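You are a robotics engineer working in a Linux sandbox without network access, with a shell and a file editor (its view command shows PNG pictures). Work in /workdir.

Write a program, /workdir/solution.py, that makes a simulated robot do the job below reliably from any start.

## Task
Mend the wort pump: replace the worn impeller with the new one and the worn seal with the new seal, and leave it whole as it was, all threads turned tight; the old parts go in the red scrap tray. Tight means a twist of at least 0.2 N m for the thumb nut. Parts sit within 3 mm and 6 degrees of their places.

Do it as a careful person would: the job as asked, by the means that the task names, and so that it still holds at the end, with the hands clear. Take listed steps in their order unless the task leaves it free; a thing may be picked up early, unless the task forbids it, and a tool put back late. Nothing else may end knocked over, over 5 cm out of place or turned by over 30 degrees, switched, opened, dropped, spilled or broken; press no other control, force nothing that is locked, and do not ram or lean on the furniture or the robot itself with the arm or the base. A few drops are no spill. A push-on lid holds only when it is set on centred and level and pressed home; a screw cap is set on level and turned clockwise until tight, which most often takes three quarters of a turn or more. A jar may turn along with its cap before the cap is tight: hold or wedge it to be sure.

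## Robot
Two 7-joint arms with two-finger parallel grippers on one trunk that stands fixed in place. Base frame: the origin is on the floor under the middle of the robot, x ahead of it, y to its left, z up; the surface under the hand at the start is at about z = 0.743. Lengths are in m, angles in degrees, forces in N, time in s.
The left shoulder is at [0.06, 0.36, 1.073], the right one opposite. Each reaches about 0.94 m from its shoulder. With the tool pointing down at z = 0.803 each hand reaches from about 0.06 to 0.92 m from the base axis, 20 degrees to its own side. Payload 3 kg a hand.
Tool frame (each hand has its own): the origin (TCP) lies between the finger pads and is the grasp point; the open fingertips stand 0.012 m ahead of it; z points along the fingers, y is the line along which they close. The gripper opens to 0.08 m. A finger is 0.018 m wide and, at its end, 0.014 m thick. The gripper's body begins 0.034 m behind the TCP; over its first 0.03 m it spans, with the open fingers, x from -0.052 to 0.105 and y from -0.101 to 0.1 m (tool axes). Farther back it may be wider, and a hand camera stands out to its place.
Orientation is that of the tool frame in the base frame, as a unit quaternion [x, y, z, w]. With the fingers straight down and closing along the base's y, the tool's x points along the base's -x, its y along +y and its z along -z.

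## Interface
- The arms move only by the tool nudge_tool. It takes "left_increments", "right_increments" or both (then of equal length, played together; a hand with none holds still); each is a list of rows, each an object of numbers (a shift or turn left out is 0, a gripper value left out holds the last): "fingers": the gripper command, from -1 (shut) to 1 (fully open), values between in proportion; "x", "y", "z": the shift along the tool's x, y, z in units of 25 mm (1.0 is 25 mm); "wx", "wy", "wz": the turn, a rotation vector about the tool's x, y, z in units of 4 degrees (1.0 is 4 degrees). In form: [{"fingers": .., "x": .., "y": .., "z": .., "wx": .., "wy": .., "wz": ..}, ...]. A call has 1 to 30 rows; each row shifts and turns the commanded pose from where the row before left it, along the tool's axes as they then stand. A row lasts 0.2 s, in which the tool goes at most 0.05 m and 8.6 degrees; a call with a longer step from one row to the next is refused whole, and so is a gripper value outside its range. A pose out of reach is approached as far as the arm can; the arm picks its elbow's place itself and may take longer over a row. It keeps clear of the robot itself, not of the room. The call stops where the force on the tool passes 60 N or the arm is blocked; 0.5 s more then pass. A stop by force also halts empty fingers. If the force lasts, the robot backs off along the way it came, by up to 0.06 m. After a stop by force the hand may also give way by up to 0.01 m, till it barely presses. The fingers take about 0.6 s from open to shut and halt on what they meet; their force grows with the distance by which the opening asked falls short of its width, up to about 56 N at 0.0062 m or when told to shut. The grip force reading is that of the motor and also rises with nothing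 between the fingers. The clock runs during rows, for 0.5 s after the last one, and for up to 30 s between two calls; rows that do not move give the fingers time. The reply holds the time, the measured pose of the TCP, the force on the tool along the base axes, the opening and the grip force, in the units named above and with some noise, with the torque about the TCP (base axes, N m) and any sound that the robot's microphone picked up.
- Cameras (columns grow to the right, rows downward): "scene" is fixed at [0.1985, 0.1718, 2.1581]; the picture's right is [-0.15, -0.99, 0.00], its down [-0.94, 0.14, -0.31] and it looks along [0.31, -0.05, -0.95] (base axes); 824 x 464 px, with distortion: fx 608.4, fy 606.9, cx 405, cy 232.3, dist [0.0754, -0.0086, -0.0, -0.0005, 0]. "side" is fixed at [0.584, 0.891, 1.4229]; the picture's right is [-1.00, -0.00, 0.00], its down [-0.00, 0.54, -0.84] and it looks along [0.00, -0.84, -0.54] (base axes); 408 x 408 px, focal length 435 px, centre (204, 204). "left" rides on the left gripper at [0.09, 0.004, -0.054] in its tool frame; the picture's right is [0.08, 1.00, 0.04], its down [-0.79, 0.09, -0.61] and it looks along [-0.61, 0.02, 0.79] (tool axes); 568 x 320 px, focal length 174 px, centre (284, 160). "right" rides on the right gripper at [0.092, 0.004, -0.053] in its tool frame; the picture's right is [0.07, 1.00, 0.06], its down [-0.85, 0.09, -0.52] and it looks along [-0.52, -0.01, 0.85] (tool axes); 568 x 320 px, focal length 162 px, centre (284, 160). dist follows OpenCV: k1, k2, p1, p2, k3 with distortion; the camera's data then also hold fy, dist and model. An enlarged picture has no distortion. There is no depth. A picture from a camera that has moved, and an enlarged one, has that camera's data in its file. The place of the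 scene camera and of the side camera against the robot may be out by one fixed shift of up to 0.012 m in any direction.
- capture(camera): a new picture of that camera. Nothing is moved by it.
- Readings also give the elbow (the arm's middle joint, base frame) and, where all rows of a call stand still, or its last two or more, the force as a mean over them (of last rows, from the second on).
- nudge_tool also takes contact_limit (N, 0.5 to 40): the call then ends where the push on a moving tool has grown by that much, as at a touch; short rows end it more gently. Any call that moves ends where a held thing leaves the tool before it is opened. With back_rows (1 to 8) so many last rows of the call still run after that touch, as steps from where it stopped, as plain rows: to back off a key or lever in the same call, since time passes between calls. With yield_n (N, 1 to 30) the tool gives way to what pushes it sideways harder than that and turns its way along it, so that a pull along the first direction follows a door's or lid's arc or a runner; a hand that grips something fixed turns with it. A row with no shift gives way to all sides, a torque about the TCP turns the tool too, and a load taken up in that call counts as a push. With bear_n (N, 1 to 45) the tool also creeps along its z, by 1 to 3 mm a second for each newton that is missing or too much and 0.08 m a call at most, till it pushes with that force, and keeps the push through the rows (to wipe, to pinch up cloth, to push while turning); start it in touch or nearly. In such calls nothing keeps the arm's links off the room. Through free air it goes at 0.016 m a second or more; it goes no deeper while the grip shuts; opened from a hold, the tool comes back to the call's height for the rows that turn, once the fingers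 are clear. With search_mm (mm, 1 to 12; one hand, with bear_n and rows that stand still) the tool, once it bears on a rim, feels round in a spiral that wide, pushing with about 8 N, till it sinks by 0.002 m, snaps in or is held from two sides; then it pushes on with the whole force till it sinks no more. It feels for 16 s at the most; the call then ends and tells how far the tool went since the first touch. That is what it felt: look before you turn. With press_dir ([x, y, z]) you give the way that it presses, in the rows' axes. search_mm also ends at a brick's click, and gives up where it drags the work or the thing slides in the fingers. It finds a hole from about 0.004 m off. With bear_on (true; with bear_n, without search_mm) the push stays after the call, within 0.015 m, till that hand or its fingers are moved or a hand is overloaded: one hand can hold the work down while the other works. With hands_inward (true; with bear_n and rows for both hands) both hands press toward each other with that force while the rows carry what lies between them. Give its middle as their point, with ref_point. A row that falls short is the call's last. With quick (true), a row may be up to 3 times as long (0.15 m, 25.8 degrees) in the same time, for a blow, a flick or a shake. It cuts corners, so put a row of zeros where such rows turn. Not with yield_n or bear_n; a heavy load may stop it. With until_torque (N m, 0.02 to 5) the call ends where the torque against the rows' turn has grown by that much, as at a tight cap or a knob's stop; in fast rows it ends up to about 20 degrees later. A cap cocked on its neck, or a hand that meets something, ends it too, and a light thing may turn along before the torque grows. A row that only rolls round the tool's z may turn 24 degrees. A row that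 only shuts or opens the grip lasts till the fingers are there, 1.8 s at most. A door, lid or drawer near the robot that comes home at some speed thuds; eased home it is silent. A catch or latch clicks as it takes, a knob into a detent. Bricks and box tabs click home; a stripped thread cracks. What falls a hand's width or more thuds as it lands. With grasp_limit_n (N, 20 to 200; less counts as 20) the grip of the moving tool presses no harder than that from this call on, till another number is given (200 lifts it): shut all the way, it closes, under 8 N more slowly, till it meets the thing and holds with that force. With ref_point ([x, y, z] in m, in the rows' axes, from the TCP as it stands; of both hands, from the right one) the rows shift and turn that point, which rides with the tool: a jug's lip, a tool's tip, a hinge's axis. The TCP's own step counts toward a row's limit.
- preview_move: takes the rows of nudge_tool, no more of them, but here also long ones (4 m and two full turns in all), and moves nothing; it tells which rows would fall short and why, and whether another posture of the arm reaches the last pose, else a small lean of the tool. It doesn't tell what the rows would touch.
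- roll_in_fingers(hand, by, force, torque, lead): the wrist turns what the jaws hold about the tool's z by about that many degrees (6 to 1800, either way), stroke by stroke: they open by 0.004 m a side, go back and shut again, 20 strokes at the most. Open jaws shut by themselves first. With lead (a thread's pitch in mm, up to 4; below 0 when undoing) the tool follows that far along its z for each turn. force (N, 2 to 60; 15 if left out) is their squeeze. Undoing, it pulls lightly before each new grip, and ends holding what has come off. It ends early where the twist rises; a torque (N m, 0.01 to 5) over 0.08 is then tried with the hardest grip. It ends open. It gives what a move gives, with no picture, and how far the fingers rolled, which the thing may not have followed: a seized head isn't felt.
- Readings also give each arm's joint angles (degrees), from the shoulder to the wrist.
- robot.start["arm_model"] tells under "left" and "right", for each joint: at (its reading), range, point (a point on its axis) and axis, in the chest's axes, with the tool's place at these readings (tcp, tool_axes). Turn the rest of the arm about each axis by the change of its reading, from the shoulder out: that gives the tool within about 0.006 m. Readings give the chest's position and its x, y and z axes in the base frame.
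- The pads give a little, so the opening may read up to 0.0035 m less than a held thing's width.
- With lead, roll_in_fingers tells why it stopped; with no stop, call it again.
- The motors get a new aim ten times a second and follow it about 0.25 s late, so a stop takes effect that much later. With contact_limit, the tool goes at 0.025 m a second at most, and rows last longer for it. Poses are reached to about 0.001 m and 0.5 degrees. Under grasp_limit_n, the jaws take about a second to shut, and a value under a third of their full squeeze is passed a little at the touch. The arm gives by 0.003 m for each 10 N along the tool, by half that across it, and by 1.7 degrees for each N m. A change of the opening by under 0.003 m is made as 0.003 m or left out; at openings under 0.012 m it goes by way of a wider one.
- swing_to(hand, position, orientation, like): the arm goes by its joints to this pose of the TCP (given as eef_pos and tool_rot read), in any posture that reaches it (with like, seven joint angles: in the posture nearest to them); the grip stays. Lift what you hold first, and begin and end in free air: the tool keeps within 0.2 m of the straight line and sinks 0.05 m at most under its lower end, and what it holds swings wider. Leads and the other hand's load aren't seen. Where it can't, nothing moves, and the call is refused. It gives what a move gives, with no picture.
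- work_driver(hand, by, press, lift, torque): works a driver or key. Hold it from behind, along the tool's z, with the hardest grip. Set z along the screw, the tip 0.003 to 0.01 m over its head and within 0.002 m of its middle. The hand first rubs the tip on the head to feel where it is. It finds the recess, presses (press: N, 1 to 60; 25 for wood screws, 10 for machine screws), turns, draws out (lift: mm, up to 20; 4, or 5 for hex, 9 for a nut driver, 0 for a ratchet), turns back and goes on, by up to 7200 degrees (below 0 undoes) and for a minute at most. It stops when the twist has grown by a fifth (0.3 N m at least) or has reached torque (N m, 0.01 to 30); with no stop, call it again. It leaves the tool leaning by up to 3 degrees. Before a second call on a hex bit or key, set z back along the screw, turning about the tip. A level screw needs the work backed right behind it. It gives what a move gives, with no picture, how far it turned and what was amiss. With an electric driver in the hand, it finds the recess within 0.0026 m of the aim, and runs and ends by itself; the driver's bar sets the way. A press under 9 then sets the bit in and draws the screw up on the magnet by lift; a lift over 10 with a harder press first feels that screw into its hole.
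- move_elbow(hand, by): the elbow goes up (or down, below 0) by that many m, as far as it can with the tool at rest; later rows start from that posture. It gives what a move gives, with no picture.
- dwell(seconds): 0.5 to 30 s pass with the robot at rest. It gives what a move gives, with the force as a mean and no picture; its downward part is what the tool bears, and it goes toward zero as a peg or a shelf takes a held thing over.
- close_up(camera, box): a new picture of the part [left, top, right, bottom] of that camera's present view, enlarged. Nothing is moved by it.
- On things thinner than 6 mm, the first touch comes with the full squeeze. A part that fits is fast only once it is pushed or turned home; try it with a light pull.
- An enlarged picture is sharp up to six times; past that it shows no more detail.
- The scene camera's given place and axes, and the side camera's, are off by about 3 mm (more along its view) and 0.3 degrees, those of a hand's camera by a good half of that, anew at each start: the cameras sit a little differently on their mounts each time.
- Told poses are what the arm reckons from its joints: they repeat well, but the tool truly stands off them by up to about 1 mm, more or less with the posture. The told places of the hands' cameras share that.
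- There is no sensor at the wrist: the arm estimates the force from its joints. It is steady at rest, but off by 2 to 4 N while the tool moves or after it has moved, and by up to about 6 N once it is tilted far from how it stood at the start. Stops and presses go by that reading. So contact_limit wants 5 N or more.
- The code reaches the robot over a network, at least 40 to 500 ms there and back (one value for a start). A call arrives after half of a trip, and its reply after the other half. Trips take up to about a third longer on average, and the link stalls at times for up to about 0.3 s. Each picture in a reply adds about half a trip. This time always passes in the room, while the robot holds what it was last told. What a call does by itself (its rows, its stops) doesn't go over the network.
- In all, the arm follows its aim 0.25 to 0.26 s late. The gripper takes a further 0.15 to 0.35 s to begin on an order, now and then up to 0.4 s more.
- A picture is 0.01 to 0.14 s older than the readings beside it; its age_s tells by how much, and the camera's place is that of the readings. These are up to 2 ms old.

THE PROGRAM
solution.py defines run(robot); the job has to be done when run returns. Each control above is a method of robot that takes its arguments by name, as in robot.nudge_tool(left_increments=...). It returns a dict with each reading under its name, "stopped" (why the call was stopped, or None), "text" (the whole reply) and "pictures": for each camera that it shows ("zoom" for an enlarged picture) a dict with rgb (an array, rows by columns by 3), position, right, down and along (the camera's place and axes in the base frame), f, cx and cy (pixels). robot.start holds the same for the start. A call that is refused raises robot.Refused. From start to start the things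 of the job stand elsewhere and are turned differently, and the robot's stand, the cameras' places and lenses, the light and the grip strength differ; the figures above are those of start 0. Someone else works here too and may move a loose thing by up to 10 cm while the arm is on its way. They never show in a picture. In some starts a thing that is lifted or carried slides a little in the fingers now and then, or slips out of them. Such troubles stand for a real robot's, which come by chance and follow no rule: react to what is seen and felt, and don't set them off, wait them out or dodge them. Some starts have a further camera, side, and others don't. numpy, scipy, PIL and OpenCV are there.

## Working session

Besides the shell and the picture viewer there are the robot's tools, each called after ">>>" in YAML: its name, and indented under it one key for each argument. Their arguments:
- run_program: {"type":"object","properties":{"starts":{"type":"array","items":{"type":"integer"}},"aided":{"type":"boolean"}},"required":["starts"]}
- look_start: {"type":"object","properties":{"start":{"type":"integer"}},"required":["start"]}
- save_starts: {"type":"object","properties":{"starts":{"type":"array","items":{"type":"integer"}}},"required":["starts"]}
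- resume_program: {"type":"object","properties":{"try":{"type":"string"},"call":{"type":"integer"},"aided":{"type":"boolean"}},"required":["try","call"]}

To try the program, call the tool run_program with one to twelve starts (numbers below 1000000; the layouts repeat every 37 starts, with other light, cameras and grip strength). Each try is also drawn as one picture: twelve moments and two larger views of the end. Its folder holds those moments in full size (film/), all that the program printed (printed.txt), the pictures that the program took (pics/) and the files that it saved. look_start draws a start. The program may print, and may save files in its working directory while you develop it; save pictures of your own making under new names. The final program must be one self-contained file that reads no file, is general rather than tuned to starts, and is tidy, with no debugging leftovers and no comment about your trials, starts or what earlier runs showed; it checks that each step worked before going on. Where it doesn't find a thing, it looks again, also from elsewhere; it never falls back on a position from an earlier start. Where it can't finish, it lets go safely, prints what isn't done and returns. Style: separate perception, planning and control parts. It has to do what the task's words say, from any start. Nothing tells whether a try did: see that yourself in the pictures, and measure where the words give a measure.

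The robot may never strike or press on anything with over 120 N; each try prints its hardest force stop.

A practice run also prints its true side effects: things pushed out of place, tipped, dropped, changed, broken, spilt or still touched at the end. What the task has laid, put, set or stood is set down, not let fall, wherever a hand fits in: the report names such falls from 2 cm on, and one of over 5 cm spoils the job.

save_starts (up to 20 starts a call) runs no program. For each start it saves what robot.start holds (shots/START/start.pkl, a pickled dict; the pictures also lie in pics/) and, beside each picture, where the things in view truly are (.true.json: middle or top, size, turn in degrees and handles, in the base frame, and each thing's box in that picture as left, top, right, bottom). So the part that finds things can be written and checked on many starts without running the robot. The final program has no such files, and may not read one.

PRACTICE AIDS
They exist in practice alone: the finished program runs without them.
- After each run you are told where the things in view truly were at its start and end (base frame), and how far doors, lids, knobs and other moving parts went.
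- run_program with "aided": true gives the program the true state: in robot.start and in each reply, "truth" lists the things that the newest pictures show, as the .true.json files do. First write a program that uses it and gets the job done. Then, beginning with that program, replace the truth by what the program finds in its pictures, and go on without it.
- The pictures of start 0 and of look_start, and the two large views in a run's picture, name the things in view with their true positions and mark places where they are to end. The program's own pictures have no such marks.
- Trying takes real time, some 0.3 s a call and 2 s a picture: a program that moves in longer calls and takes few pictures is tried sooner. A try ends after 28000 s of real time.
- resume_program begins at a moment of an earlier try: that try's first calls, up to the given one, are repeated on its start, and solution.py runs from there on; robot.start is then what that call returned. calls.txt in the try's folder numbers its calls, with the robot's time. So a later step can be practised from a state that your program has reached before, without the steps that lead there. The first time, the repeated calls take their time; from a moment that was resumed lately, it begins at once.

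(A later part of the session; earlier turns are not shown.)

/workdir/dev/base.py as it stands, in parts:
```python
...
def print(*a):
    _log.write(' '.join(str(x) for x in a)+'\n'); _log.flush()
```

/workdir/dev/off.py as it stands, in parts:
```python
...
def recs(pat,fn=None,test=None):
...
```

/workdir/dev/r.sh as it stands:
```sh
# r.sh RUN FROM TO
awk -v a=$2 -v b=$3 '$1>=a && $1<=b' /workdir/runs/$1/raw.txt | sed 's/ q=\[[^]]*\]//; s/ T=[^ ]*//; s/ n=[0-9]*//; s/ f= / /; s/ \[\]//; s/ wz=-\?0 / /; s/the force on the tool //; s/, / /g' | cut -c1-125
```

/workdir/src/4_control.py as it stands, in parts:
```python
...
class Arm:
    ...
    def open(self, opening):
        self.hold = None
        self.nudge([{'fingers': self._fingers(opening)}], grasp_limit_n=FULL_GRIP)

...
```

```bash
cd /workdir && cat src/6_job.py
```

```text
TIGHT = 0.3         # the twist that a tight nut must bear, in N m: more than is asked, since the reading is rough
LIGHT, FIRM = 0.008, 0.027      # how far the hand lags behind its aim in a light push and in a firm one
NUT_GRIP = 30       # the squeeze for running a nut down: the pads slip before the thread is strained, in N


class Repair:
    """The steps of the job."""

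    def __init__(self, robot):
        self.hands = Handler(robot)
        self.parts = {}

    bench = property(lambda self: self.hands.bench)
    pump = property(lambda self: self.bench.pump)
    fitter = property(lambda self: self.hands.fitter)

    def steps(self):
        nuts = [f'nut {number}' for number in (1, 2, 3)]
        return ([('survey the table', self.survey)]
                + [(f'take {nut} off', self.remove_nut, nut) for nut in nuts]
                + [('take the cover off', self.remove_cover),
                   ('scrap the worn impeller', self.scrap_impeller), ('scrap the worn seal', self.scrap_seal),
                   ('fit the new impeller', self.fit_impeller), ('fit the new seal', self.fit_seal),
                   ('put the cover on', self.fit_cover)]
                + [(f'put {nut} on', self.fit_nut, nut) for nut in nuts]
                + [('tighten the nuts', self.tighten, nuts), ('draw the hands back', self.hands.rest)])

    def survey(self):
        self.hands.calibrate()
        knobs = self.hands.survey()
        bench, pump = self.bench, self.pump
        impeller_seat, seal_seat = Seat(pump.axis(IMPELLER_Z), pump.outlet + 23), Seat(pump.axis(SEAT_Z + SEAL.height), 0.0)
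        parts = [(f'nut {index + 1}', NUT, Seat(top, 0.0)) for index, top in enumerate(knobs)]
        parts += [('cover', COVER, Seat(pump.axis(COVER_Z), pump.outlet)),
                  ('worn impeller', IMPELLER, impeller_seat), ('worn seal', SEAL, seal_seat)]
        bench.parts = [Part(name, kind, pump.scale, seat, fitted=True) for name, kind, seat in parts]
        for part in (Part('new impeller', IMPELLER, pump.scale, impeller_seat), Part('new seal', SEAL, pump.scale, seal_seat)):
            self.hands.search(part)
            bench.adopt(part)
        self.parts = {part.name: part for part in bench.parts}

    # ---- Nuts

    def reach_for_nut(self, nut, undoing):
        """Plan the strokes and bring the open fingers round the knob, ready for the first."""
        strokes = plan_strokes(self.hands.reaches(self.fitter), nut.top, self.bench.posts(nut))
        arm = self.hands.arms[strokes.reach.side]
        grip = Pose(nut.top - nut.grip_depth * UP, strokes.low if undoing else strokes.high, strokes.lean)
        self.hands.go(arm, raised(grip, 0.035), nut.grip_width + 0.008)
        arm.move(raised(grip, 0.02))
        if arm.creep(raised(grip, 0.004)):
            raise Trouble(f'the fingers did not get round {nut.name}')
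        return arm, strokes

    @staticmethod
    def surround_nut(arm, nut, yaw):
        """Turn the open fingers back to this yaw and lower them round the knob."""
        if arm.aim.yaw != yaw:
            arm.roll(yaw)
        arm.move(arm.aim._replace(pos=nut.top - nut.grip_depth * UP))

    @staticmethod
    def grip_nut(arm, nut, force):
        if abs(arm.shut(force) - nut.grip_width) > 0.003:
            raise Trouble(f'{nut.name} is not between the fingers')
        nut.top = arm.centred(nut.top)

    @staticmethod
    def release_nut(arm, nut):
        """Returns the twist that the nut bore: by so much the reading falls as the fingers open."""
        nut.top, twist = arm.centred(nut.top), arm.twist
        arm.open(nut.grip_width + 0.008)
        twist -= arm.twist
        arm.fly([arm.aim._replace(pos=nut.top + 0.003 * UP)])
        return twist

    def remove_nut(self, name):
        nut, entered = self.parts[name], self.pump.axis(NUT_ENTERED_Z)[2]
        if not nut.fitted:
            return
        arm, (_, _, low, high) = self.reach_for_nut(nut, True)
        for _ in range(int(12 * 360 / (high - low))):
            self.surround_nut(arm, nut, low)
            self.grip_nut(arm, nut, FULL_GRIP)
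            rise = np.clip(entered - nut.top[2], 0, PITCH * (high - low) / 360)
            arm.roll(high, rise)
            nut.top = nut.top + rise * UP
            if arm.push(-0.004) and arm.push(-0.008):
                break
            self.release_nut(arm, nut)
        else:
            raise Trouble(f'{name} does not come off')
        nut.seat = Seat(at(nut.top, entered), 0.0)
        nut.top, nut.fitted = arm.pos + nut.grip_depth * UP, False
        arm.hold = Hold(nut, arm.pos, arm.axes)
        arm.move(raised(arm.aim, 0.025))
        self.hands.gauge(arm)
        self.hands.park(arm, [arm.reach])

    def fit_nut(self, name):
        nut = self.parts[name]
        seat = nut.seat.top
        if not nut.fitted:
            reach, lean, _, high = plan_strokes(self.hands.reaches(self.fitter), seat, self.bench.posts(nut))
            arm = self.hands.arms[reach.side]
            self.hands.bring(nut, arm, lean)
            self.hands.go(arm, raised(arm.hold.pose_for(seat, high), 0.06))
            self.hands.gauge(arm)
            _, _, low, high = plan_strokes([reach], seat, self.bench.posts(nut), [arm.hold.lean])
            self.enter(arm, arm.hold.pose_for(seat, high), 0.003, 10)
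            arm.follow([raised(arm.hold.pose_for(nut.top, yaw), -0.002 - PITCH * (high - yaw) / 360)
                        for yaw in np.arange(high, low, -8)], until_torque=1.0)
            if arm.push(-0.008):
                raise Trouble(f'{name} did not catch its thread')
            nut.top, nut.axes, nut.fitted = seat - PITCH * (high - arm.aim.yaw) / 360 * UP, np.eye(3), True
            self.release_nut(arm, nut)
        self.wind_down(nut, nut.top[2] - self.pump.axis(NUT_SEATED_Z + 0.0015)[2], NUT_GRIP)

    def wind_down(self, nut, depth, force):
        """Turn a nut clockwise as far as would sink it by this depth. Returns the twist that it bore at the end."""
        arm, (_, _, low, high) = self.reach_for_nut(nut, False)
        count, twist = int(np.ceil(360 * depth / PITCH / (high - low))), 0.0
        for _ in range(count):
            self.surround_nut(arm, nut, high)
            self.grip_nut(arm, nut, force)
            arm.roll(high - 360 * depth / PITCH / count, -depth / count)
            nut.top = at(nut.top, max(nut.top[2] - depth / count, self.pump.axis(NUT_SEATED_Z)[2]))
            twist = self.release_nut(arm, nut)
        return twist

    def feel_gaps(self, nuts):
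        """How far each nut stands above the cover, by touching their tops and the cover's."""
        tops = [part.top for part in [self.parts['cover']] + nuts]
        lean = least_lean(self.fitter.reach, tops)
        inlet, *heights = (self.hands.feel_height(self.fitter, [top], lean) for top in tops)
        for nut, height in zip(nuts, heights):
            nut.top = at(nut.top, height)
        return np.array(heights) - inlet + (COVER_Z - NUT_SEATED_Z) * self.pump.scale

    def tighten(self, names):
        """Bring the nuts to one height and go round them a little at a time, until each has twice borne the twist.

        A nut that got ahead of the others would tip the cover, and be forced back when they follow.
        """
        nuts = [self.parts[name] for name in names]
        gaps, proofs = self.feel_gaps(nuts), np.zeros(len(nuts))
        depths = gaps - min(gaps.min(), 0.0003)
        for lap in range(2 * TRIES):
            proofs += [self.wind_down(nut, depth, NUT_GRIP + 4 * lap) > TIGHT for nut, depth in zip(nuts, depths)]
            if proofs.min() >= 2:
                break
            depths = np.full(len(nuts), PITCH * (60 + 7 * lap) / 360)
        if proofs.min() < 2 or self.feel_gaps(nuts).max() > 0.0015:
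            raise Trouble('the nuts do not get tight on the cover')

    # ---- Cover and impeller

    def enter(self, arm, home, depth, force):
        """Lower the held part toward its home pose, feeling for the way in, until it is less than depth above it."""
        self.hands.go(arm, raised(home, depth + 0.02))
        arm.touch(raised(home, -0.004))
        if arm.pos[2] > home.pos[2] + depth:
            arm.push(0.003)
        if arm.pos[2] > home.pos[2] + depth:
            arm.feel_for_hole(force, 5)
        if not home.pos[2] - 0.003 < arm.pos[2] < home.pos[2] + depth:
            raise Trouble(f'the {arm.hold.part.name} does not find its way in')

    def press_home(self, home, opening, lag):
        """Press with the fingertips until the hand lags by so much at most. Returns whether it stalls at the home pose."""
        arm = self.fitter
        self.hands.go(arm, raised(home, 0.03), opening)
        arm.touch(home)
        stalled = arm.press(home.pos[2], lag)
        arm.move(raised(home, 0.03))
        return stalled

    def over_seat(self, part, period):
        """Carry the held part over its seat and see how it sits in the hand. Returns the hand's pose for home."""
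        arm, (top, yaw) = self.fitter, part.seat
        poses = [arm.hold.pose_for(top, turned) for turned in arm.reach.yaws(top, period, yaw - arm.hold.turn)]
        home = best_pose(arm.reach, poses, self.bench.posts(part), opening_for(part))
        if not home:
            raise Trouble(f'the {part.name} sits badly in the hand')
        self.hands.go(arm, raised(home, 0.07))
        self.hands.gauge(arm)
        return arm.hold.pose_for(top, home.yaw + wrap(yaw - arm.hold.turn - home.yaw, period))

    def cover_grip_cost(self, pose):
        """The camera should face the cover's three lugs, and the wrist must have that turn over the pump too."""
        turn = wrap(pose.yaw - self.parts['cover'].yaw)
        over = [Pose(self.pump.foot, yaw, 0.0) for yaw in self.fitter.reach.yaws(self.pump.foot, 360, self.pump.outlet + turn)]
        return abs(turn) / 60 if over and self.fitter.reach.strain(over[0]) < 0.93 else np.inf

    def draw_off(self, part, height, cost=None):
        """Grip a part of the pump and pull it straight up. If it was in its seat, the grip tells best where that is."""
        arm = self.hands.seize(part, self.fitter, cost=cost)
        if apart(part.top, part.seat.top) < 0.003:
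            part.seat = Seat(part.top, part.yaw)
        if arm.move(raised(arm.aim, height), step=0.004) or arm.aim.pos[2] - arm.pos[2] > 0.003:
            raise Trouble(f'the {part.name} does not come off')
        part.fitted = False
        return arm

    def expect(self, part):
        if not self.hands.look_on_pump(part):
            part.lost = True
            raise Trouble(f'the {part.name} was not seen on the pump')

    def remove_cover(self):
        if self.parts['cover'].fitted:
            arm = self.draw_off(self.parts['cover'], 0.035, self.cover_grip_cost)
            self.hands.park(arm, [arm.reach])

    def fit_cover(self):
        arm, cover = self.fitter, self.parts['cover']
        self.hands.bring(cover, arm, cost=self.cover_grip_cost)
        self.insert(cover, self.over_seat(cover, 360), 0.005, 20, 0.012)
        self.expect(cover)
        seated = apart(cover.top, cover.seat.top) < 0.003 or self.press_top(cover, LIGHT)
        if not seated or abs(wrap(cover.yaw - cover.seat.yaw)) > 10:
            raise Trouble('the cover does not sit as it did')

    def scrap_impeller(self):
        worn = self.parts['worn impeller']
        if worn.fitted:
            self.draw_off(worn, 0.08)
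            self.parts['new impeller'].seat = worn.seat
        self.hands.scrap(worn)

    def fit_impeller(self):
        impeller = self.parts['new impeller']
        if impeller.fitted:
            arm = self.draw_off(impeller, 0.08)
            self.hands.park(arm, [arm.reach])
        self.hands.bring(impeller, self.fitter)
        self.insert(impeller, self.over_seat(impeller, 60), impeller.height - 0.002, 30, FIRM)
        if not self.press_top(impeller, FIRM):
            raise Trouble('the new impeller is not home')

    def insert(self, part, home, depth, force, lag):
        """Enter the held part, push it home and let go."""
        arm = self.fitter
        self.enter(arm, home, depth, force)
        if not arm.press(home.pos[2], lag):
            raise Trouble(f'the {part.name} does not go home')
        self.hands.let_go(arm)
        part.top, part.axes, part.fitted = part.seat.top, about_z(part.yaw), True

    def press_top(self, part, lag):
        return self.press_home(Pose(part.seat.top + FINGERTIP * UP, self.fitter.aim.yaw, 0.0), 0.012, lag)

    # ---- Seals

    def over_spigot(self, across, height):
        """The fitter's pose with its fingertips at this height of the pump, either side of the axis in this direction."""
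        reach, point = self.fitter.reach, self.pump.axis(height) + FINGERTIP * UP
        return min((Pose(point, yaw, 0.0) for yaw in reach.yaws(point, 180, across + 90)), key=reach.strain)

    def grip_rim(self, seal, way, height):
        """Shut the fingers lightly on either side of the spigot. Returns whether the seal is between them."""
        arm, grip = self.fitter, self.over_spigot(way, height)
        self.hands.go(arm, raised(grip, 0.04), 2 * seal.radius + 0.01)
        return not arm.creep(grip) and abs(arm.shut(25) - 2 * seal.radius) < 0.004

    def lift_seal(self, seal):
        """Lift a seal off the spigot by its rim and leave it on top, off centre."""
        arm, way = self.fitter, self.pump.outlet + BETWEEN_STUDS[0]
        if self.grip_rim(seal, way, SEAT_Z + 0.001):
            arm.move(raised(arm.aim, 0.0105 * seal.scale), step=0.005)
            arm.move(shifted(arm.aim, 0.008 * heading(way)), step=0.005)
        self.hands.let_go(arm, 2 * seal.radius + 0.006)

    def shove_seal(self, seal):
        """Push a seal that hangs on the spigot farther off centre, until there is room for a finger inside its high side."""
        arm, way = self.fitter, bearing(seal.top - self.pump.foot)
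        pose = self.over_spigot(way + 90, SPIGOT_Z + 0.002)
        start, end = (shifted(pose, (offset - seal.radius - 0.009) * heading(way))
                      for offset in (apart(seal.top, self.pump.foot) - 0.003, 0.0195 * seal.scale))
        self.hands.go(arm, raised(start, 0.03), 0.0)
        if not arm.creep(start):
            arm.creep(end, 0.003)
            arm.move(shifted(arm.aim, -0.002 * heading(way)))

    def pick_seal_off(self, seal):
        """Take a seal off the pump by its wall."""
        arm = self.fitter
        for _ in range(2 * TRIES):
            grip = plan_perched_grip(arm.reach, seal, self.bench)
            if grip:
                self.hands.go(arm, raised(grip, HOVER), opening_for(seal))
                if self.hands.grasp(arm, seal, grip):
                    seal.fitted = False
                    if not arm.creep(raised(arm.aim, 0.04)):
                        return
                    seal.fitted = True
                    self.hands.let_go(arm)
            elif 0.005 < apart(seal.top, self.pump.foot):
                self.shove_seal(seal)
            else:
                self.lift_seal(seal)
            self.expect(seal)
        raise Trouble(f'the {seal.name} does not come off')

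    def scrap_seal(self):
        worn = self.parts['worn seal']
        if worn.fitted:
            if not worn.felt:
                self.expect(worn)
            self.pick_seal_off(worn)
        self.hands.scrap(worn)

    def fit_seal(self):
        """Lay the seal on the pump, then coax it over the spigot according to how it is seen to lie."""
        seal, pressed = self.parts['new seal'], False
        if not seal.fitted:
            self.hands.bring(seal, self.fitter)
            self.lay_seal(seal)
        for _ in range(2 * TRIES):
            self.expect(seal)
            sunk = self.pump.axis(SPIGOT_Z)[2] - seal.foot[2]
            dip = seal.radius * np.sin(np.radians(seal.tilt))
            low = self.pump.between_studs(bearing(seal.top - self.pump.foot + seal.radius * seal.axes[:, 2]))
            if plan_perched_grip(self.fitter.reach, seal, self.bench):
                self.pick_seal_off(seal)
                self.lay_seal(seal)
            elif seal.tilt > 5 and sunk + dip > 0.0035:
                self.right_seal(seal, low, min(sunk + dip - 0.003, 0.008))
            elif not self.press_seal(seal, low, FIRM if pressed and sunk - dip > 0.001 else LIGHT):
                self.centre_seal(seal, low)
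                pressed = True
            elif not self.hands.look_on_pump(seal) or seal.tilt < 4:
                seal.top, seal.axes = seal.seat.top, np.eye(3)
                return
        raise Trouble('the new seal does not go home')

    def lay_seal(self, seal):
        """Lower the seal round the impeller as far as the finger inside it can go, and let it slide down."""
        arm, impeller = self.fitter, self.parts['new impeller']
        top = impeller.top + (FINGERTIP + 0.0008 + seal.grip_depth) * UP
        poses = [arm.hold.pose_for(top, yaw) for yaw in arm.reach.yaws(top, 10)]
        pose = best_pose(arm.reach, poses, self.pump_studs(), 0.012)
        if not pose:
            raise Trouble('the new seal sits badly in the hand')
        self.hands.go(arm, raised(pose, 0.025))
        self.hands.gauge(arm)
        pose = arm.hold.pose_for(top, pose.yaw)
        arm.move(raised(pose, 0.012))
        arm.creep(pose._replace(pos=at(pose.pos, impeller.top[2] + FINGERTIP + 0.0008)))
        self.hands.let_go(arm, 0.012)
        seal.top, seal.fitted = self.pump.axis(SPIGOT_Z), True

    def right_seal(self, seal, way, lift):
        """A seal that rides on the spigot's edge slips over it when a finger holds its low side to the spigot and lifts."""
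        arm, centred = self.fitter, self.over_spigot(way, SEAT_Z + 0.001)
        start, pressed = shifted(centred, at(seal.top - self.pump.foot, 0)), shifted(centred, -0.0085 * heading(way))
        self.hands.go(arm, raised(start, 0.035), 2 * seal.radius + 0.012)
        if not arm.creep(start):
            corners = [start, pressed, raised(pressed, lift), raised(centred, lift)]
            arm.follow([pose for a, b in zip(corners, corners[1:]) for pose in line(a, b, 0.001, 8) + [b]])

    def centre_seal(self, seal, way):
        """Take a seal that lies on top of the spigot by its rim and rub it round until it slips down."""
        if self.grip_rim(seal, way, SPIGOT_Z - 0.004):
            self.fitter.stir(0.003, 0.0025)
        self.hands.let_go(self.fitter, 2 * seal.radius + 0.008)

    def press_seal(self, seal, way, lag):
        """Press on the seal's wall in two directions. Returns whether it is home in both."""
        return all(self.press_home(self.over_spigot(across, SEAT_Z + SEAL.height), 2 * seal.radius - seal.grip_width, lag)
                   for across in (way, self.pump.between_studs(way + 90)))

    def pump_studs(self):
        return np.column_stack([self.pump.studs(STUD_Z), np.full(3, 0.003)])


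def attempt(action, *arguments):
    """Returns what went wrong, or None. A picture that nothing can be fitted to counts as a setback too."""
    try:
        action(*arguments)
    except (Trouble, ValueError, IndexError) as setback:
        print(f'Setback: {setback}.')
        return setback
    return None


def run(robot):
    repair = Repair(robot)
    hands, steps, setbacks = repair.hands, repair.steps(), []
    while steps and len(setbacks) < TRIES and not any(isinstance(setback, Missing) for setback in setbacks):
        setback = (setbacks and attempt(hands.recover)) or attempt(*steps[0][1:])
        steps, setbacks = (steps, setbacks + [setback]) if setback else (steps[1:], [])
    if not steps:
        print('The pump is mended.')
        return
    for action in (hands.free_hands, hands.lower_loads, hands.rest) if hands.bench else ():
        attempt(action)
    print('Not done: ' + ', '.join(step[0] for step in steps) + '.')
```

```bash
cd /workdir && cat dev/harness.py; cat dev/x1.py; cat dev/mk.sh; cat dev/ed.py; cat dev/s.sh; cat dev/l.sh
```

```text
# ---- development only
import pickle, traceback, time, copy, os, sys
np.set_printoptions(suppress=True, precision=4, linewidth=200)
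_log = open('log.txt', 'w'); TRUTH = {}; FRESH = set(); CALLS = [0]; CLOCK = [0]; REP = [None]; DEPTH = [0]; AGE = {}
def log(*a):
    _log.write('%4d %4.0f ' % (CALLS[0], CLOCK[0]) + ' ' * DEPTH[0] + ' '.join(str(x) for x in a) + '\n'); _log.flush()
mm = lambda v: (np.asarray(v, float) * 1000).round(1)
def tname(part): return 'thumb nut' if part.kind == NUT else 'pump cover' if part.kind == COVER else part.name
def tmid(t):
    c = np.array(t.get('centre', t.get('top')))
    if t['name'] == 'pump cover' and t['tilt'] < 10: c = c - 0.0063 * heading(t['yaw'])
    return c
def true_of(part):
    ts = TRUTH.get(tname(part))
    if not ts or part.top is None: return None
    return min(ts, key=lambda t: np.linalg.norm(tmid(t) - part.middle))
def vs(part):
    t = true_of(part)
    if part.top is None: return part.name + ' nowhere'
    s = f'{part.name} {part.middle.round(3)} tilt {part.tilt:.0f}'
    if t is None: return s
    dy = wrap(part.yaw - t['yaw'] - 23, 60) if part.kind == IMPELLER else wrap(part.yaw - t['yaw']) if part.kind == COVER else 0
    return s + f'/{t["tilt"]} ERR {mm(part.middle - tmid(t))}' + (f' dy {dy:.1f}' if dy else '') + ('' if tname(part) in FRESH else ' (stale)')
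T0 = time.time(); CAP = [1600, 45]
INHAND = {}; SUP = ['']
def note(rep):
    tr = rep.get('truth')
    if not tr: return
    if isinstance(tr, dict): tr = tr.get('things', [])
    new = {}
    for t in tr: new.setdefault(t['name'], []).append(t)
    arms = list(REP[0].hands.arms.values()) if REP[0] else []
    for n, ts in new.items():
        if n in TRUTH and len(ts) <= len(TRUTH[n]):
            for t in ts:
                o = min(TRUTH[n], key=lambda o: np.linalg.norm(tmid(o) - tmid(t)))
                if np.linalg.norm(tmid(o) - tmid(t)) > 0.006 and all(np.linalg.norm(a.pos - tmid(t)) > 0.05 for a in arms): log('!MOVED', n, tmid(o), '->', tmid(t), o['yaw'], t['yaw'], t.get('tilt'))
    TRUTH.update(new); FRESH.clear(); FRESH.update(new)
    for a in arms:
        if a.hold and tname(a.hold.part) in FRESH:
            t = min(TRUTH[tname(a.hold.part)], key=lambda t: np.linalg.norm(tmid(t) - a.pos)); loc = (tmid(t) - a.pos) @ a.axes
            if np.linalg.norm(loc) < 0.06:
                if a.side in INHAND and (np.linalg.norm(loc - INHAND[a.side][0]) > 0.0022 or abs(t['tilt'] - INHAND[a.side][1]) > 2): log('!SLID', t['name'], mm(INHAND[a.side][0]), mm(loc), 'tilt', INHAND[a.side][1], t['tilt']); del INHAND[a.side]
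                INHAND.setdefault(a.side, (loc, t['tilt']))
        elif not a.hold: INHAND.pop(a.side, None)
def nut_yaw(p):
    ts = [t for t in TRUTH.get('thumb nut', []) if np.linalg.norm(tmid(t) - p) < 0.04]
    return 'ny=%.0f ' % ts[0]['yaw'] if ts else ''
_call = Link.call; _raw = open('raw.txt', 'w')
def call(self, name, **k):
    if CALLS[0] - (RESUME[1] if RESUME else 0) > CAP[0] or time.time() - T0 > 60 * CAP[1]: log('TROUBLE cap reached'); raise Missing('cap reached')
    CALLS[0] += 1
    try: rep = _call(self, name, **k)
    except Refusal as e: CALLS[0] -= 1; log('REFUSED', str(e)[:120], str(k)[:100]); raise
    CLOCK[0] = self.readings['clock']; note(rep)
    side = 'left' if 'left_increments' in k else 'right'; r = self.readings
    if name == 'nudge_tool':
        rows = k[side + '_increments']
        _raw.write(f"{CALLS[0]} {side[0]} n={len(rows)} dz={sum(q.get('z', 0) for q in rows) * 25:.1f} wz={sum(q.get('wz', 0) for q in rows) * 4:.0f} f={rows[0].get('fingers', '')!s:.5} {[v for n, v in k.items() if 'incr' not in n]} p={r[side + '_eef_pos']} F={r[side + '_ft_force']} T={r[side + '_torque'][2]} w={r[side + '_width']} q={np.round(r[side + '_joint angles'])[[0, 1, 2, 6]].astype(int)} {nut_yaw(r[side + '_eef_pos'])}{(rep['stopped'] or '')[29:90]}\n"); _raw.flush()
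    for l in rep.get('text', '').split('\n'):
        if 'out of reach' in l or 'passed its limit' in l or 'sound' in l.lower() or 'heard' in l.lower() or 'search_mm' in k and ('felt' in l or 'search' in l): log('TEXT', l[:250])
    return rep
Link.call = call
_cview = Camera._view
def cview(self, picture):
    v = _cview(self, picture); v.call = CALLS[0]; v.cam = self.name; return v
Camera._view = cview
def plain(x):
    if isinstance(x, View):
        d = {k: v for k, v in x.__dict__.items() if k in ('place', 'axes', 'focal', 'centre', 'dist', 'hand', 'call', 'cam')}; d['shape'] = x.rgb.shape; return ('@View', d)
    if isinstance(x, tuple) and hasattr(x, '_fields'): return ('@' + type(x).__name__, [plain(v) for v in x])
    if isinstance(x, (Part, Pump, Bench, Hold, Reach)): return ('@' + type(x).__name__, plain(x.__dict__))
    if isinstance(x, dict): return {k: plain(v) for k, v in x.items()}
    if isinstance(x, (list, tuple)): return type(x)(plain(v) for v in x)
    return x
def record(fn):
    f = globals()[fn]
    def g(*a, **k):
        args = plain(a); t0 = time.process_time(); out = f(*a, **k)
        with open('rec.pkl', 'ab') as h: pickle.dump(dict(fn=fn, args=args, out=plain(out), truth=copy.deepcopy(TRUTH), fresh=set(FRESH), call=CALLS[0]), h)
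        if isinstance(out, list) and out and isinstance(out[0], Sighting): SUP[:] = ['sup %.2f' % out[0].support]
        return out
    globals()[fn] = g
for fn in [n for n in list(globals()) if n.startswith('find_') and n != 'find_part'] + ['measure_pump', 'map_table']: record(fn)
STALL = [0]; _press = Arm.press
def press(self, *a):
    out = _press(self, *a); STALL[0] = self.pos[2]; return out
Arm.press = press
def trace(cls, name):
    f = getattr(cls, name)
    def g(self, *a, **k):
        part = next((x for x in a if isinstance(x, Part)), None) or next((x.hold.part for x in a if isinstance(x, Arm) and x.hold), None)
        arm = next((x for x in a if isinstance(x, Arm)), None); before = part and part.top; DEPTH[0] += 1
        try: out = f(self, *a, **k)
        finally: DEPTH[0] -= 1
        arm = out if isinstance(out, Arm) else arm
        log(name, out if isinstance(out, (bool, np.bool_)) else round(out, 4) if isinstance(out, float) else mm(out) if isinstance(out, np.ndarray) else '', f'{arm.side[0]} y{arm.aim.yaw:.0f} l{arm.aim.lean:.0f} w{arm.width * 1000:.1f}' if arm else '', vs(part) if part else '', 'mv %s' % mm(part.top - before) if name in ('accept', 'gauge') and before is not None else '', 'z %.1f' % (1000 * (STALL[0] - a[0].pos[2])) if name == 'press_home' else '', SUP[0] if name == 'gauge' else sys._getframe(1).f_code.co_name + ' %.2f' % max([s.support for s in a[1]] + [0]) if name == 'accept' else '')
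        return out
    setattr(cls, name, g)
for n in ('accept', 'gauge', 'grasp', 'check_tray', 'feel_height'):
    if hasattr(Handler, n): trace(Handler, n)
for n in ('enter', 'wind_down', 'lift_seal', 'shove_seal', 'feel_gaps', 'right_seal', 'centre_seal', 'press_home'):
    if hasattr(Repair, n): trace(Repair, n)
class Pk(pickle.Pickler):
    def persistent_id(self, o):
        if isinstance(o, Link): return 'link'
        if isinstance(o, type) and globals().get(o.__name__) is o: return 'g:' + o.__name__
        if isinstance(o, Kind): return 'g:' + next(n for n in ('NUT', 'COVER', 'IMPELLER', 'SEAL') if globals()[n] == o)
        if isinstance(o, np.ndarray) and o.ndim > 1 and o.size > 100000: return 'z:' + repr(o.shape)
def save_state(rep):
    with open('state_%d.pkl' % CALLS[0], 'wb') as h: Pk(h).dump(rep.__dict__)
def load_state(path, link):
    class Un(pickle.Unpickler):
        def persistent_load(self, i): return link if i == 'link' else globals()[i[2:]] if i[0] == 'g' else np.zeros(eval(i[2:]), np.float32)
    return Un(open(path, 'rb')).load()
_attempt = attempt
def attempt(action, *a):
    def g(*a):
        try: action(*a)
        except Trouble as t: log('TROUBLE', t); raise
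        except Exception: log('CRASH', traceback.format_exc()); raise
    return _attempt(g, *a)
_steps = Repair.steps; RESUME = None; UNTIL = None; HOOK = {}
_init = Repair.__init__
def init(self, robot):
    if not RESUME: return _init(self, robot)
    self.__dict__.update(load_state('/workdir/runs/%s/state_%d.pkl' % RESUME[:2], Link(robot))); CALLS[0] = RESUME[1]
    import glob
    ov = getattr(self.hands, 'overview', None); run = '/workdir/runs/' + RESUME[0]
    if ov is None:
        with open(run + '/rec.pkl', 'rb') as h:
            rs = [pickle.load(h) for _ in range(6)]
        ov = View.__new__(View); ov.__dict__.update([r for r in rs if r['fn'] == 'map_table'][-1]['args'][0][0][1])
    if not hasattr(ov, 'file'):
        cs = [int(l.split()[0]) for l in open(run + '/calls.txt') if 'capture' in l or 'close_up' in l]
        fs = sorted([f for f in glob.glob(run + '/pics/*.png') if '/000_' not in f.split('pics')[1]], key=lambda f: int(os.path.basename(f).split('_')[0]))
        ov.file = dict(zip(cs[::-1], fs[::-1]))[ov.call]
    ov.rgb = cv2.imread(ov.file)[:, :, ::-1].astype(np.float32); self.hands.overview = ov
Repair.__init__ = init
def steps(self):
    REP[0] = self; link = self.hands.scene.link; note(link.robot.start)
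    def wrap_step(title, f):
        def g(*a):
            DEPTH[0] = 0; log('=====', title); save_state(self)
            if title in HOOK: HOOK[title](self)
            f(*a)
            if title.startswith('survey') and TRUTH:
                log('pump', self.pump.foot, round(self.pump.scale, 4), round(self.pump.outlet, 1), 'table err', mm(self.pump.foot[2] - TRUTH['new impeller'][0]['foot_top_z'][0]), 'fitter', self.fitter.side, 'clutter', len(self.bench.clutter))
                for p in self.bench.parts: log('  ', vs(p))
        return g
    out = [(t, wrap_step(t, f), *a) for t, f, *a in _steps(self)]; titles = [s[0] for s in out]
    return out[titles.index(RESUME[2]) if RESUME else 0:titles.index(UNTIL) + 1 if UNTIL else None]
Repair.steps = steps
RESUME = ('057_start25', 258, 'scrap the worn impeller'); UNTIL = 'scrap the worn impeller'; CAP[:] = [250, 12]
def scrap_impeller(self):
    h, p = self.hands, self.parts['worn impeller']
    if p.fitted:
        CALLS[0] = 269
        for a in h.arms.values(): a.take_aim()
        p.top, p.fitted, p.lost, p.felt = self.fitter.pos, False, True, False
        h.recover()
        Part.worn = property(lambda self: sys._getframe(1).f_code.co_name != '__init__' and self.name.startswith('worn'))
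    h.bring(p, self.fitter); h.park(self.fitter, [self.fitter.reach])
Repair.scrap_impeller = scrap_impeller
cd /workdir; cat src/*.py dev/harness.py > solution.py; [ -n "$1" ] && printf '%s\n' "$1" >> solution.py; python3 -m py_compile solution.py; python3 -m pyflakes solution.py 2>/dev/null | head
def sub(f,a,b):
    f='/workdir/'+f; s=open(f).read(); assert s.count(a)==1,(f,a,s.count(a)); open(f,'w').write(s.replace(a,b))
def between(f,a,b,new):
    f='/workdir/'+f; s=open(f).read(); assert s.count(a)==1,(f,a,s.count(a)); i=s.index(a); j=s.index(b,i+1) if b else len(s); open(f,'w').write(s[:i]+new+s[j:])
H,V,P,L,C,J,K='src/1_head.py','src/2a_view.py','src/2b_parts.py','src/3_plan.py','src/4_control.py','src/5_handling.py','src/6_job.py'
# s.sh RUNPREFIX : summary
for r in /workdir/runs/$1*; do echo "## $(basename $r) $(tail -1 $r/log.txt | cut -c1-50)"; grep -E "TROUBLE|CRASH|Error|TEXT|REFUSED|feel_gaps|False|!MOVED" $r/log.txt | grep -v "False.*search\|heard: thud\|MOVED worn seal\|MOVED new seal" | sed 's/  */ /g; s/\[ /[/g; s/ \]/]/g; s/ mv \[0. 0. 0.\]//; s/^ *\([0-9]*\) [0-9]* /\1 /' | cut -c1-${W:-110} | head -${N:-12}; done
# l.sh RUN FROM TO [grep]
awk -v a=$2 -v b=$3 '$1>=a && $1<=b' /workdir/runs/$1/log.txt | grep -E "${4:-.}" | sed 's/  */ /g; s/\[ /[/g; s/ \]/]/g; s/ mv \[0. 0. 0.\]//; s/^ *\([0-9]*\) [0-9]* /\1 /' | cut -c1-${W:-135}
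```

```bash
cd /workdir && cat dev/off.py; cat dev/pic.py; ls; ls -d */060* 2>/dev/null | head; df -h . | tail -1
```

```text
import glob,pickle,sys,os,time,json
import numpy as np, cv2
np.set_printoptions(suppress=True,precision=4,linewidth=200)
exec(''.join(open(f).read() for f in sorted(glob.glob('/workdir/src/*.py'))))
def load(f):
    d=pickle.load(open(f,'rb')); v=View.__new__(View); v.__dict__.update(d['view']); v.rgb=cv2.imdecode(v.rgb,1).astype(np.float32); d['view']=v; d['file']=f
    return v,d
def files(tag,runs='*'): return sorted(glob.glob(f'/workdir/runs/{runs}/v[0-9][0-9][0-9]_{tag}.pkl'))
def true_top(t): return np.array([*t['centre'][:2], t['foot_top_z'][1]])
def true_pump(T):
    nuts=np.array([t['centre'] for t in T['thumb nut']]); cv=T['pump cover'][0]
    table=T['new impeller'][0]['foot_top_z'][0]; k=(cv['foot_top_z'][1]-table)/COVER_Z
    if len(nuts)==3: foot=at((nuts-STUD_CIRCLE*k*heading(cv['yaw']+STUD_ANGLES).mean(0)).mean(0),table)
    else: foot=at(cv['centre']-0.006*k*heading(cv['yaw']),table)
    return Pump(foot,k,cv['yaw'])
def run_pump(f): return true_pump(pickle.load(open(sorted(glob.glob(os.path.dirname(f)+'/v*_scene.pkl'))[0],'rb'))['truth'])
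def name(f): return f.split('/')[-2].replace('_start','s')+'/'+f.split('/')[-1][1:4]
def sheet(ims,cols,w,labels=None,out='/workdir/view/a.png'):
    o=[]
    for i,im in enumerate(ims):
        im=np.clip(im,0,255).astype(np.uint8)
        if im.ndim==2: im=np.dstack([im]*3)
        im=cv2.resize(im[:,:,::-1],(w,int(im.shape[0]*w/im.shape[1])),interpolation=cv2.INTER_AREA if w<im.shape[1] else cv2.INTER_CUBIC)
        if labels: cv2.putText(im,str(labels[i]),(3,12),0,0.4,(0,255,255),1)
        o.append(im)
    rows=[]
    for i in range(0,len(o),cols):
        r=o[i:i+cols]; h=max(x.shape[0] for x in r)
        rows.append(np.hstack([np.pad(x,((0,h-x.shape[0]),(0,0),(0,0))) for x in r]+[np.zeros((h,w,3),np.uint8)]*(cols-len(r))))
    cv2.imwrite(out,np.vstack(rows))
def ortho(v,c,half,step):
    g=np.arange(-half,half+step/2,step); P=c+np.stack(np.meshgrid(g,g,[0.],indexing='ij'),-1)[:,:,0]
    u=v.pixels(P).astype(np.float32); return cv2.remap(v.rgb,u[...,0],u[...,1],cv2.INTER_LINEAR)
def dots(im,v,P,col=(0,255,0)):
    for u in v.pixels(np.reshape(P,(-1,3))): 
        if 0<=u[0]<im.shape[1]-.5 and 0<=u[1]<im.shape[0]-.5: cv2.circle(im,(int(round(u[0])),int(round(u[1]))),1,col,-1)
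    return im
def crop(v,P,size=400,gamma=0.7):
    u=v.pixels(P); m=(u.min(0)+u.max(0))/2; h=min(np.ptp(u,axis=0).max()*0.62,300); s=size/(2*h)
    im=cv2.warpAffine(255*(v.rgb/255)**gamma,np.array([[s,0,size/2-s*m[0]],[0,s,size/2-s*m[1]]]),(size,size),flags=cv2.INTER_CUBIC)
    for q,ok in zip((u-m)*s+size/2,v.shows(P)): cv2.circle(im,(int(round(q[0])),int(round(q[1]))),1,(0,255,0) if ok else (255,0,0),-1)
    return im
import functools
@functools.lru_cache(None)
def picmap(run):
    cs=[int(l.split()[0]) for l in open(run+'/calls.txt') if 'capture' in l or 'close_up' in l]
    fs=sorted([f for f in glob.glob(run+'/pics/*.png') if '/000_' not in f.split('pics')[1]],key=lambda f:int(os.path.basename(f).split('_')[0]))
    return dict(zip(cs[::-1],fs[::-1]))
def unplain(x,run):
    if isinstance(x,tuple) and len(x)==2 and isinstance(x[0],str) and x[0].startswith('@'):
        c=globals()[x[0][1:]]
        if c is View:
            v=View.__new__(View); v.__dict__.update(x[1]); n=v.call
            fs=[f'{run}/pics/000_{v.cam}.png'] if n==0 else [picmap(run)[n]]
            v.file=fs[0]; v.rgb=cv2.imread(fs[0])[:,:,::-1].astype(np.float32); return v
        if issubclass(c,tuple):
            o=c(*[unplain(v,run) for v in x[1]])
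            return min((NUT,COVER,IMPELLER,SEAL),key=lambda k:abs(k.radius-o.radius)) if c is Kind else o
        o=c.__new__(c); o.__dict__.update(unplain(x[1],run)); return o
    if isinstance(x,dict): return {k:unplain(v,run) for k,v in x.items()}
    if isinstance(x,(list,tuple)): return type(x)(unplain(v,run) for v in x)
    return x
def recs(pat,fn=None,test=None):
    for run in sorted(glob.glob(f'/workdir/runs/{pat}')):
        if not os.path.exists(run+'/rec.pkl'): continue
        with open(run+'/rec.pkl','rb') as h:
            while True:
                try: r=pickle.load(h)
                except EOFError: break
                r['run']=run; r['name']=next((a[1]['name'] for a in r['args'] if isinstance(a,tuple) and isinstance(a[0],str) and a[0]=='@Part'),None); r['id']=run.split('/')[-1].replace('_start','s')+'/%d'%r['call']
                if (fn is None or r['fn'] in fn) and (test is None or test(r)):
                    r['args']=unplain(r['args'],run); r['out']=unplain(r['out'],run); yield r
def tname(part): return 'thumb nut' if part.kind == NUT else 'pump cover' if part.kind == COVER else part.name
def tmid(t):
    c=np.array(t.get('centre',t.get('top')))
    return c-0.0063*heading(t['yaw']) if t['name']=='pump cover' and t['tilt']<10 else c
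def serr(r,part,s):
    m=s.top-part.height/2*s.axes[:,2]; ts=r['truth'].get(tname(part))
    if not ts: return np.zeros(3)*np.nan,None
    t=min(ts,key=lambda t:np.linalg.norm(tmid(t)-m)); return ((m-tmid(t))*1000).round(1),t
def show(v,part,s,size=300):
    return crop(v,carried(outline_of(part)((v.place-s.top)@s.axes),s.top,s.axes)[:,0],size)
def state(run,call=None):
    fs=sorted(glob.glob(f'/workdir/runs/{run}/state_*.pkl'),key=lambda f:int(f.split('_')[-1][:-4])); f=fs[-1] if call is None else f'/workdir/runs/{run}/state_{call}.pkl'
    class Un(pickle.Unpickler):
        def persistent_load(self,i): return None if i=='link' else globals()[i[2:]] if i[0]=='g' else np.zeros(eval(i[2:]),np.float32)
    o=Repair.__new__(Repair); o.__dict__.update(Un(open(f,'rb')).load()); return o
# pic.py WIDTH COLS RUN:CALL[:l,t,r,b] ...
exec(open('/workdir/dev/off.py').read())
ims=[];labs=[]
for a in sys.argv[3:]:
    run,call,*box=a.split(':'); m=picmap('/workdir/runs/'+run); c=min(m,key=lambda c:abs(c-int(call))); im=cv2.imread(m[c])[:,:,::-1]
    if box: l,t,r,b=map(int,box[0].split(',')); im=im[t:b,l:r]
    ims.append(255*(im/255)**0.8); labs.append(f'{run}:{c}')
sheet(ims,int(sys.argv[2]),int(sys.argv[1]),labs)
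__pycache__
dev
pics
runs
shots
solution.py
src
start0
view
runs/060_start2
runs/060_start25
runs/060_start26
runs/060_start27
runs/060_start31
runs/060_start33
runs/060_start35
runs/060_start36
/dev/vda        252G  5.0G   77G   7% /
```

```bash
cd /workdir && sh dev/l.sh 060_start35 255 300 | head -40; sh dev/r.sh 060_start35 262 280 | cut -c1-220; python3 dev/pic.py 560 2 060_start35:281 060_start35:284 060_start35:287 060_start35:290; ls runs/060_start35 runs/060_start35/film
```

```text
256 gauge l y85 l0 w27.5 nut 3 [0.499 0.336 0.814] tilt 0/16 ERR [8.3 76.6 55.7] sup 1.00
263 accept True nut 3 [0.499 0.335 0.754] tilt 0/16 ERR [8.1 76.1 -3.9] mv [-0.2 0.3 0.] confirm 0.99
263 ===== take the cover off
267 accept True cover [0.692 0.255 0.915] tilt 0/0 ERR [0.3 -3.3 -0.7] dy -0.7 mv [-0.3 -1.2 0.] confirm 0.77
271 gauge l y-78 l0 w24.5 cover [0.693 0.256 0.915] tilt 0/0 ERR [0.9 -2. -0.7] dy -0.6 sup 0.80
271 grasp True l y-78 l0 w24.5 cover [0.693 0.256 0.915] tilt 0/0 ERR [0.9 -2. -0.7] dy -0.6 
274 TEXT heard: thud
274 TROUBLE the cover slipped out of the fingers
288 accept False cover [0.573 0.227 0.97] tilt 0/0 ERR [-119. -30.9 54.4] dy -0.1 search 0.00
262 l dz=-60.0 p=[0.4996 0.3345 0.834] F=[0.2 0.5 -0.8] w=0.0456 
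264 l dz=-265.5 p=[0.4996 0.3354 1.0986] F=[1.5 0.2 -1.7] w=0.0456 
266 l dz=104.6 f=0.060 p=[0.6914 0.2556 0.9946] F=[1.2 0.2 1.0] w=0.0425 
268 l dz=25.1 p=[0.6932 0.2561 0.9693] F=[0.5 0.6 1.2] w=0.0425 
269 l dz=35.0 [7] p=[0.693 0.256 0.9343] F=[0.6 0.5 1.3] w=0.0425 
270 l dz=0.0 f=-1.0 [200] p=[0.6926 0.2558 0.9343] F=[0.4 -0.4 0.4] w=0.0245 
272 l dz=-35.0 p=[0.6927 0.2562 0.9688] F=[1.6 0.2 -3.5] w=0.0248 
273 l dz=-20.0 p=[0.6924 0.2563 0.9893] F=[0.4 -0.2 -2.5] w=0.0248 
274 l dz=142.8 p=[0.5727 0.2271 0.9894] F=[2.7 0.1 -0.2] w=0.0  the held thing left the tool; the commanded pose is now the 
275 l dz=0.0 p=[0.5725 0.2267 0.9897] F=[2.6 -0.7 0.2] w=0.0 
276 l dz=0.0 f=-0.8 [200] p=[0.5725 0.2269 0.9896] F=[2.8 -0.4 0.2] w=0.0082 
277 l dz=-60.0 p=[0.5725 0.2269 1.0493] F=[1.7 0.5 -0.7] w=0.0082 
278 l dz=-38.4 p=[0.5723 0.2269 1.088] F=[1.9 0.6 -0.5] w=0.0082 
280 l dz=0.1 p=[0.2799 0.6003 1.1225] F=[1.3 -0.1 1.1] w=0.0082 
runs/060_start35:
calls.txt
film
film.png
log.txt
pics
printed.txt
raw.txt
rec.pkl
solution.py
state_0.pkl
state_122.pkl
state_185.pkl
state_263.pkl
state_38.pkl

runs/060_start35/film:
00_0s.png
01_28s.png
02_47s.png
03_96s.png
04_138s.png
05_194s.png
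06_254s.png
07_353s.png
08_463s.png
09_544s.png
10_637s.png
11_718s.png
```

View /workdir/view/a.png

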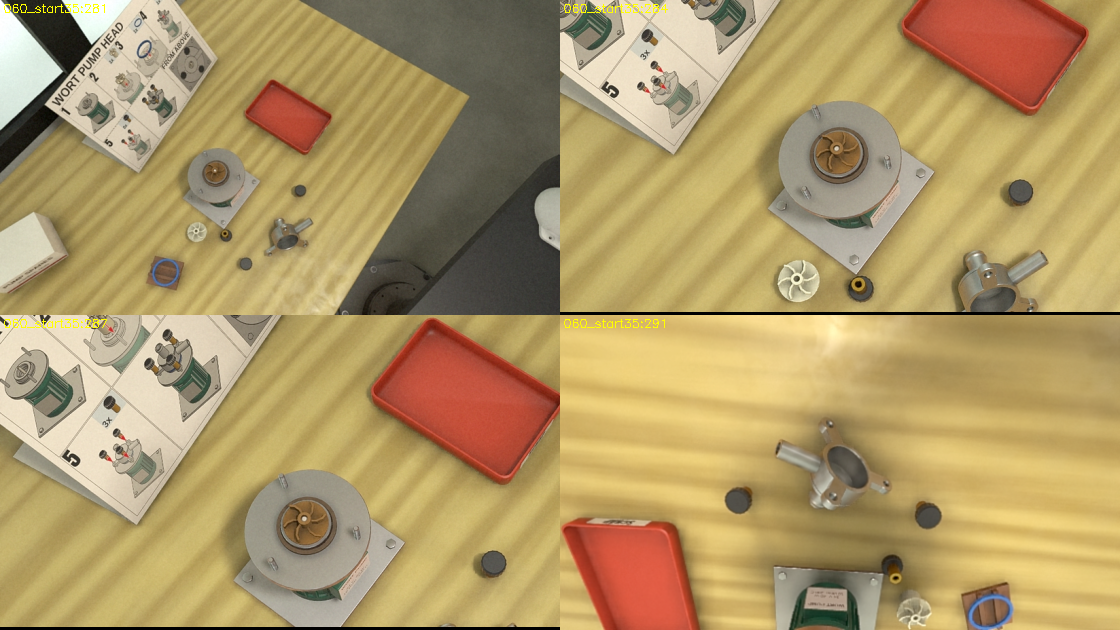

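```bash
cd /workdir && sh dev/l.sh 060_start35 38 256 | head -50; sh dev/l.sh 060_start35 288 999 | head; cat runs/060_start35/printed.txt; python3 - <<'E'
exec(open('/workdir/dev/off.py').read())
for r in recs('060_start35',test=lambda r:r['call'] in (271,284,291,300)):
    print(r['id'],r['fn'],r['fresh'],r['truth'].get('pump cover'))
E
```

```text
38 accept True new seal [0.618 0.491 0.743] tilt 0/0 ERR [1.9 -1.5 -9.1] mv [-74.2 235.4 -134.5] search 0.94
38 pump [0.6921 0.256 0.7322] 1.0612 -77.6 table err 0.2 fitter left clutter 544
38 nut 1 [0.68 0.31 0.911] tilt 0/0 ERR [0.4 -1.5 -0.3]
38 nut 2 [0.746 0.244 0.913] tilt 0/0 ERR [0.6 -1.9 -0.1]
38 nut 3 [0.649 0.223 0.911] tilt 0/0 ERR [0.6 -1.3 0.]
38 cover [0.692 0.256 0.915] tilt 0/0 ERR [0.6 -2.1 -0.7] dy -0.6
38 worn impeller [0.692 0.256 0.876] tilt 0/0 ERR [0.1 -2. -0.2] dy -0.6 (stale)
38 worn seal [0.692 0.256 0.877] tilt 0/0 ERR [0.1 -2. 0.4]
38 new impeller [0.639 0.374 0.755] tilt 0/0 ERR [0.5 -2.3 0.2] dy 0.3
38 new seal [0.618 0.491 0.743] tilt 0/0 ERR [1.9 -1.5 -9.1]
38 ===== take nut 1 off
112 gauge l y95 l0 w27.2 nut 1 [0.68 0.31 0.953] tilt 0/0 ERR [0. -1.4 -1.6] sup 1.00
114 !MOVED thumb nut [0.648 0.224 0.911] -> [0.491 0.259 0.758] 78.0 -111.0 16
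114 TROUBLE the nut 1 slipped out of the fingers
122 accept True nut 1 [0.565 0.253 0.754] tilt 0/16 ERR [73.7 -6.1 -3.9] mv [79.6 -6.2 -61.3] search 0.92
122 ===== take nut 1 off
122 ===== take nut 2 off
175 gauge l y90 l0 w27.5 nut 2 [0.745 0.244 0.955] tilt 0/0 ERR [0. -1.6 41.9] sup 1.00
178 gauge l y60 l0 w27.2 nut 2 [0.546 0.109 0.814] tilt 0/16 ERR [54.6 -149.6 56.2] sup 0.88
185 accept True nut 2 [0.545 0.109 0.754] tilt 0/16 ERR [53.7 -150.5 -3.9] mv [-0.9 -0.9 0.] confirm 1.00
185 ===== take nut 3 off
253 gauge l y85 l0 w27.5 nut 3 [0.648 0.223 0.954] tilt 0/0 ERR [-0.4 -1.2 43.] sup 0.99
256 gauge l y85 l0 w27.5 nut 3 [0.499 0.336 0.814] tilt 0/16 ERR [8.3 76.6 55.7] sup 1.00
288 accept False cover [0.573 0.227 0.97] tilt 0/0 ERR [-119. -30.9 54.4] dy -0.1 search 0.00
302 accept False cover [0.573 0.227 0.97] tilt 0/0 ERR [-119. -30.9 54.4] dy -0.1 search 0.00
329 accept False cover [0.573 0.227 0.97] tilt 0/0 ERR [-119. -30.9 54.4] dy -0.1 search 0.00
435 accept False cover [0.573 0.227 0.97] tilt 0/0 ERR [-119. -30.9 54.4] dy -0.1 search 0.00
435 TROUBLE the cover was not found
Setback: the nut 1 slipped out of the fingers.
Setback: the cover slipped out of the fingers.
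Setback: the cover was not found.
Not done: take the cover off, scrap the worn impeller, scrap the worn seal, fit the new impeller, fit the new seal, put the cover on, put nut 1 on, put nut 2 on, put nut 3 on, tighten the nuts, draw the hands back.
060s35/271 find_held {'new impeller', 'new seal', 'seal rest', 'thumb nut', 'worn seal', 'scrap tray', 'pump cover', 'red scrap tray'} [{'name': 'pump cover', 'centre': [0.693, 0.252, 0.916], 'size': [0.142, 0.119, 0.071], 'yaw': -77.0, 'tilt': 0, 'foot_top_z': [0.88, 0.951]}]
060s35/284 find_resting {'new impeller', 'new seal', 'seal rest', 'thumb nut', 'worn seal', 'scrap tray', 'pump cover', 'red scrap tray'} [{'name': 'pump cover', 'centre': [0.693, 0.252, 0.916], 'size': [0.142, 0.119, 0.071], 'yaw': -77.0, 'tilt': 0, 'foot_top_z': [0.88, 0.951]}]
060s35/291 find_resting {'new impeller', 'new seal', 'seal rest', 'thumb nut', 'worn seal', 'scrap tray', 'pump cover', 'red scrap tray'} [{'name': 'pump cover', 'centre': [0.693, 0.252, 0.916], 'size': [0.142, 0.119, 0.071], 'yaw': -77.0, 'tilt': 0, 'foot_top_z': [0.88, 0.951]}]
```

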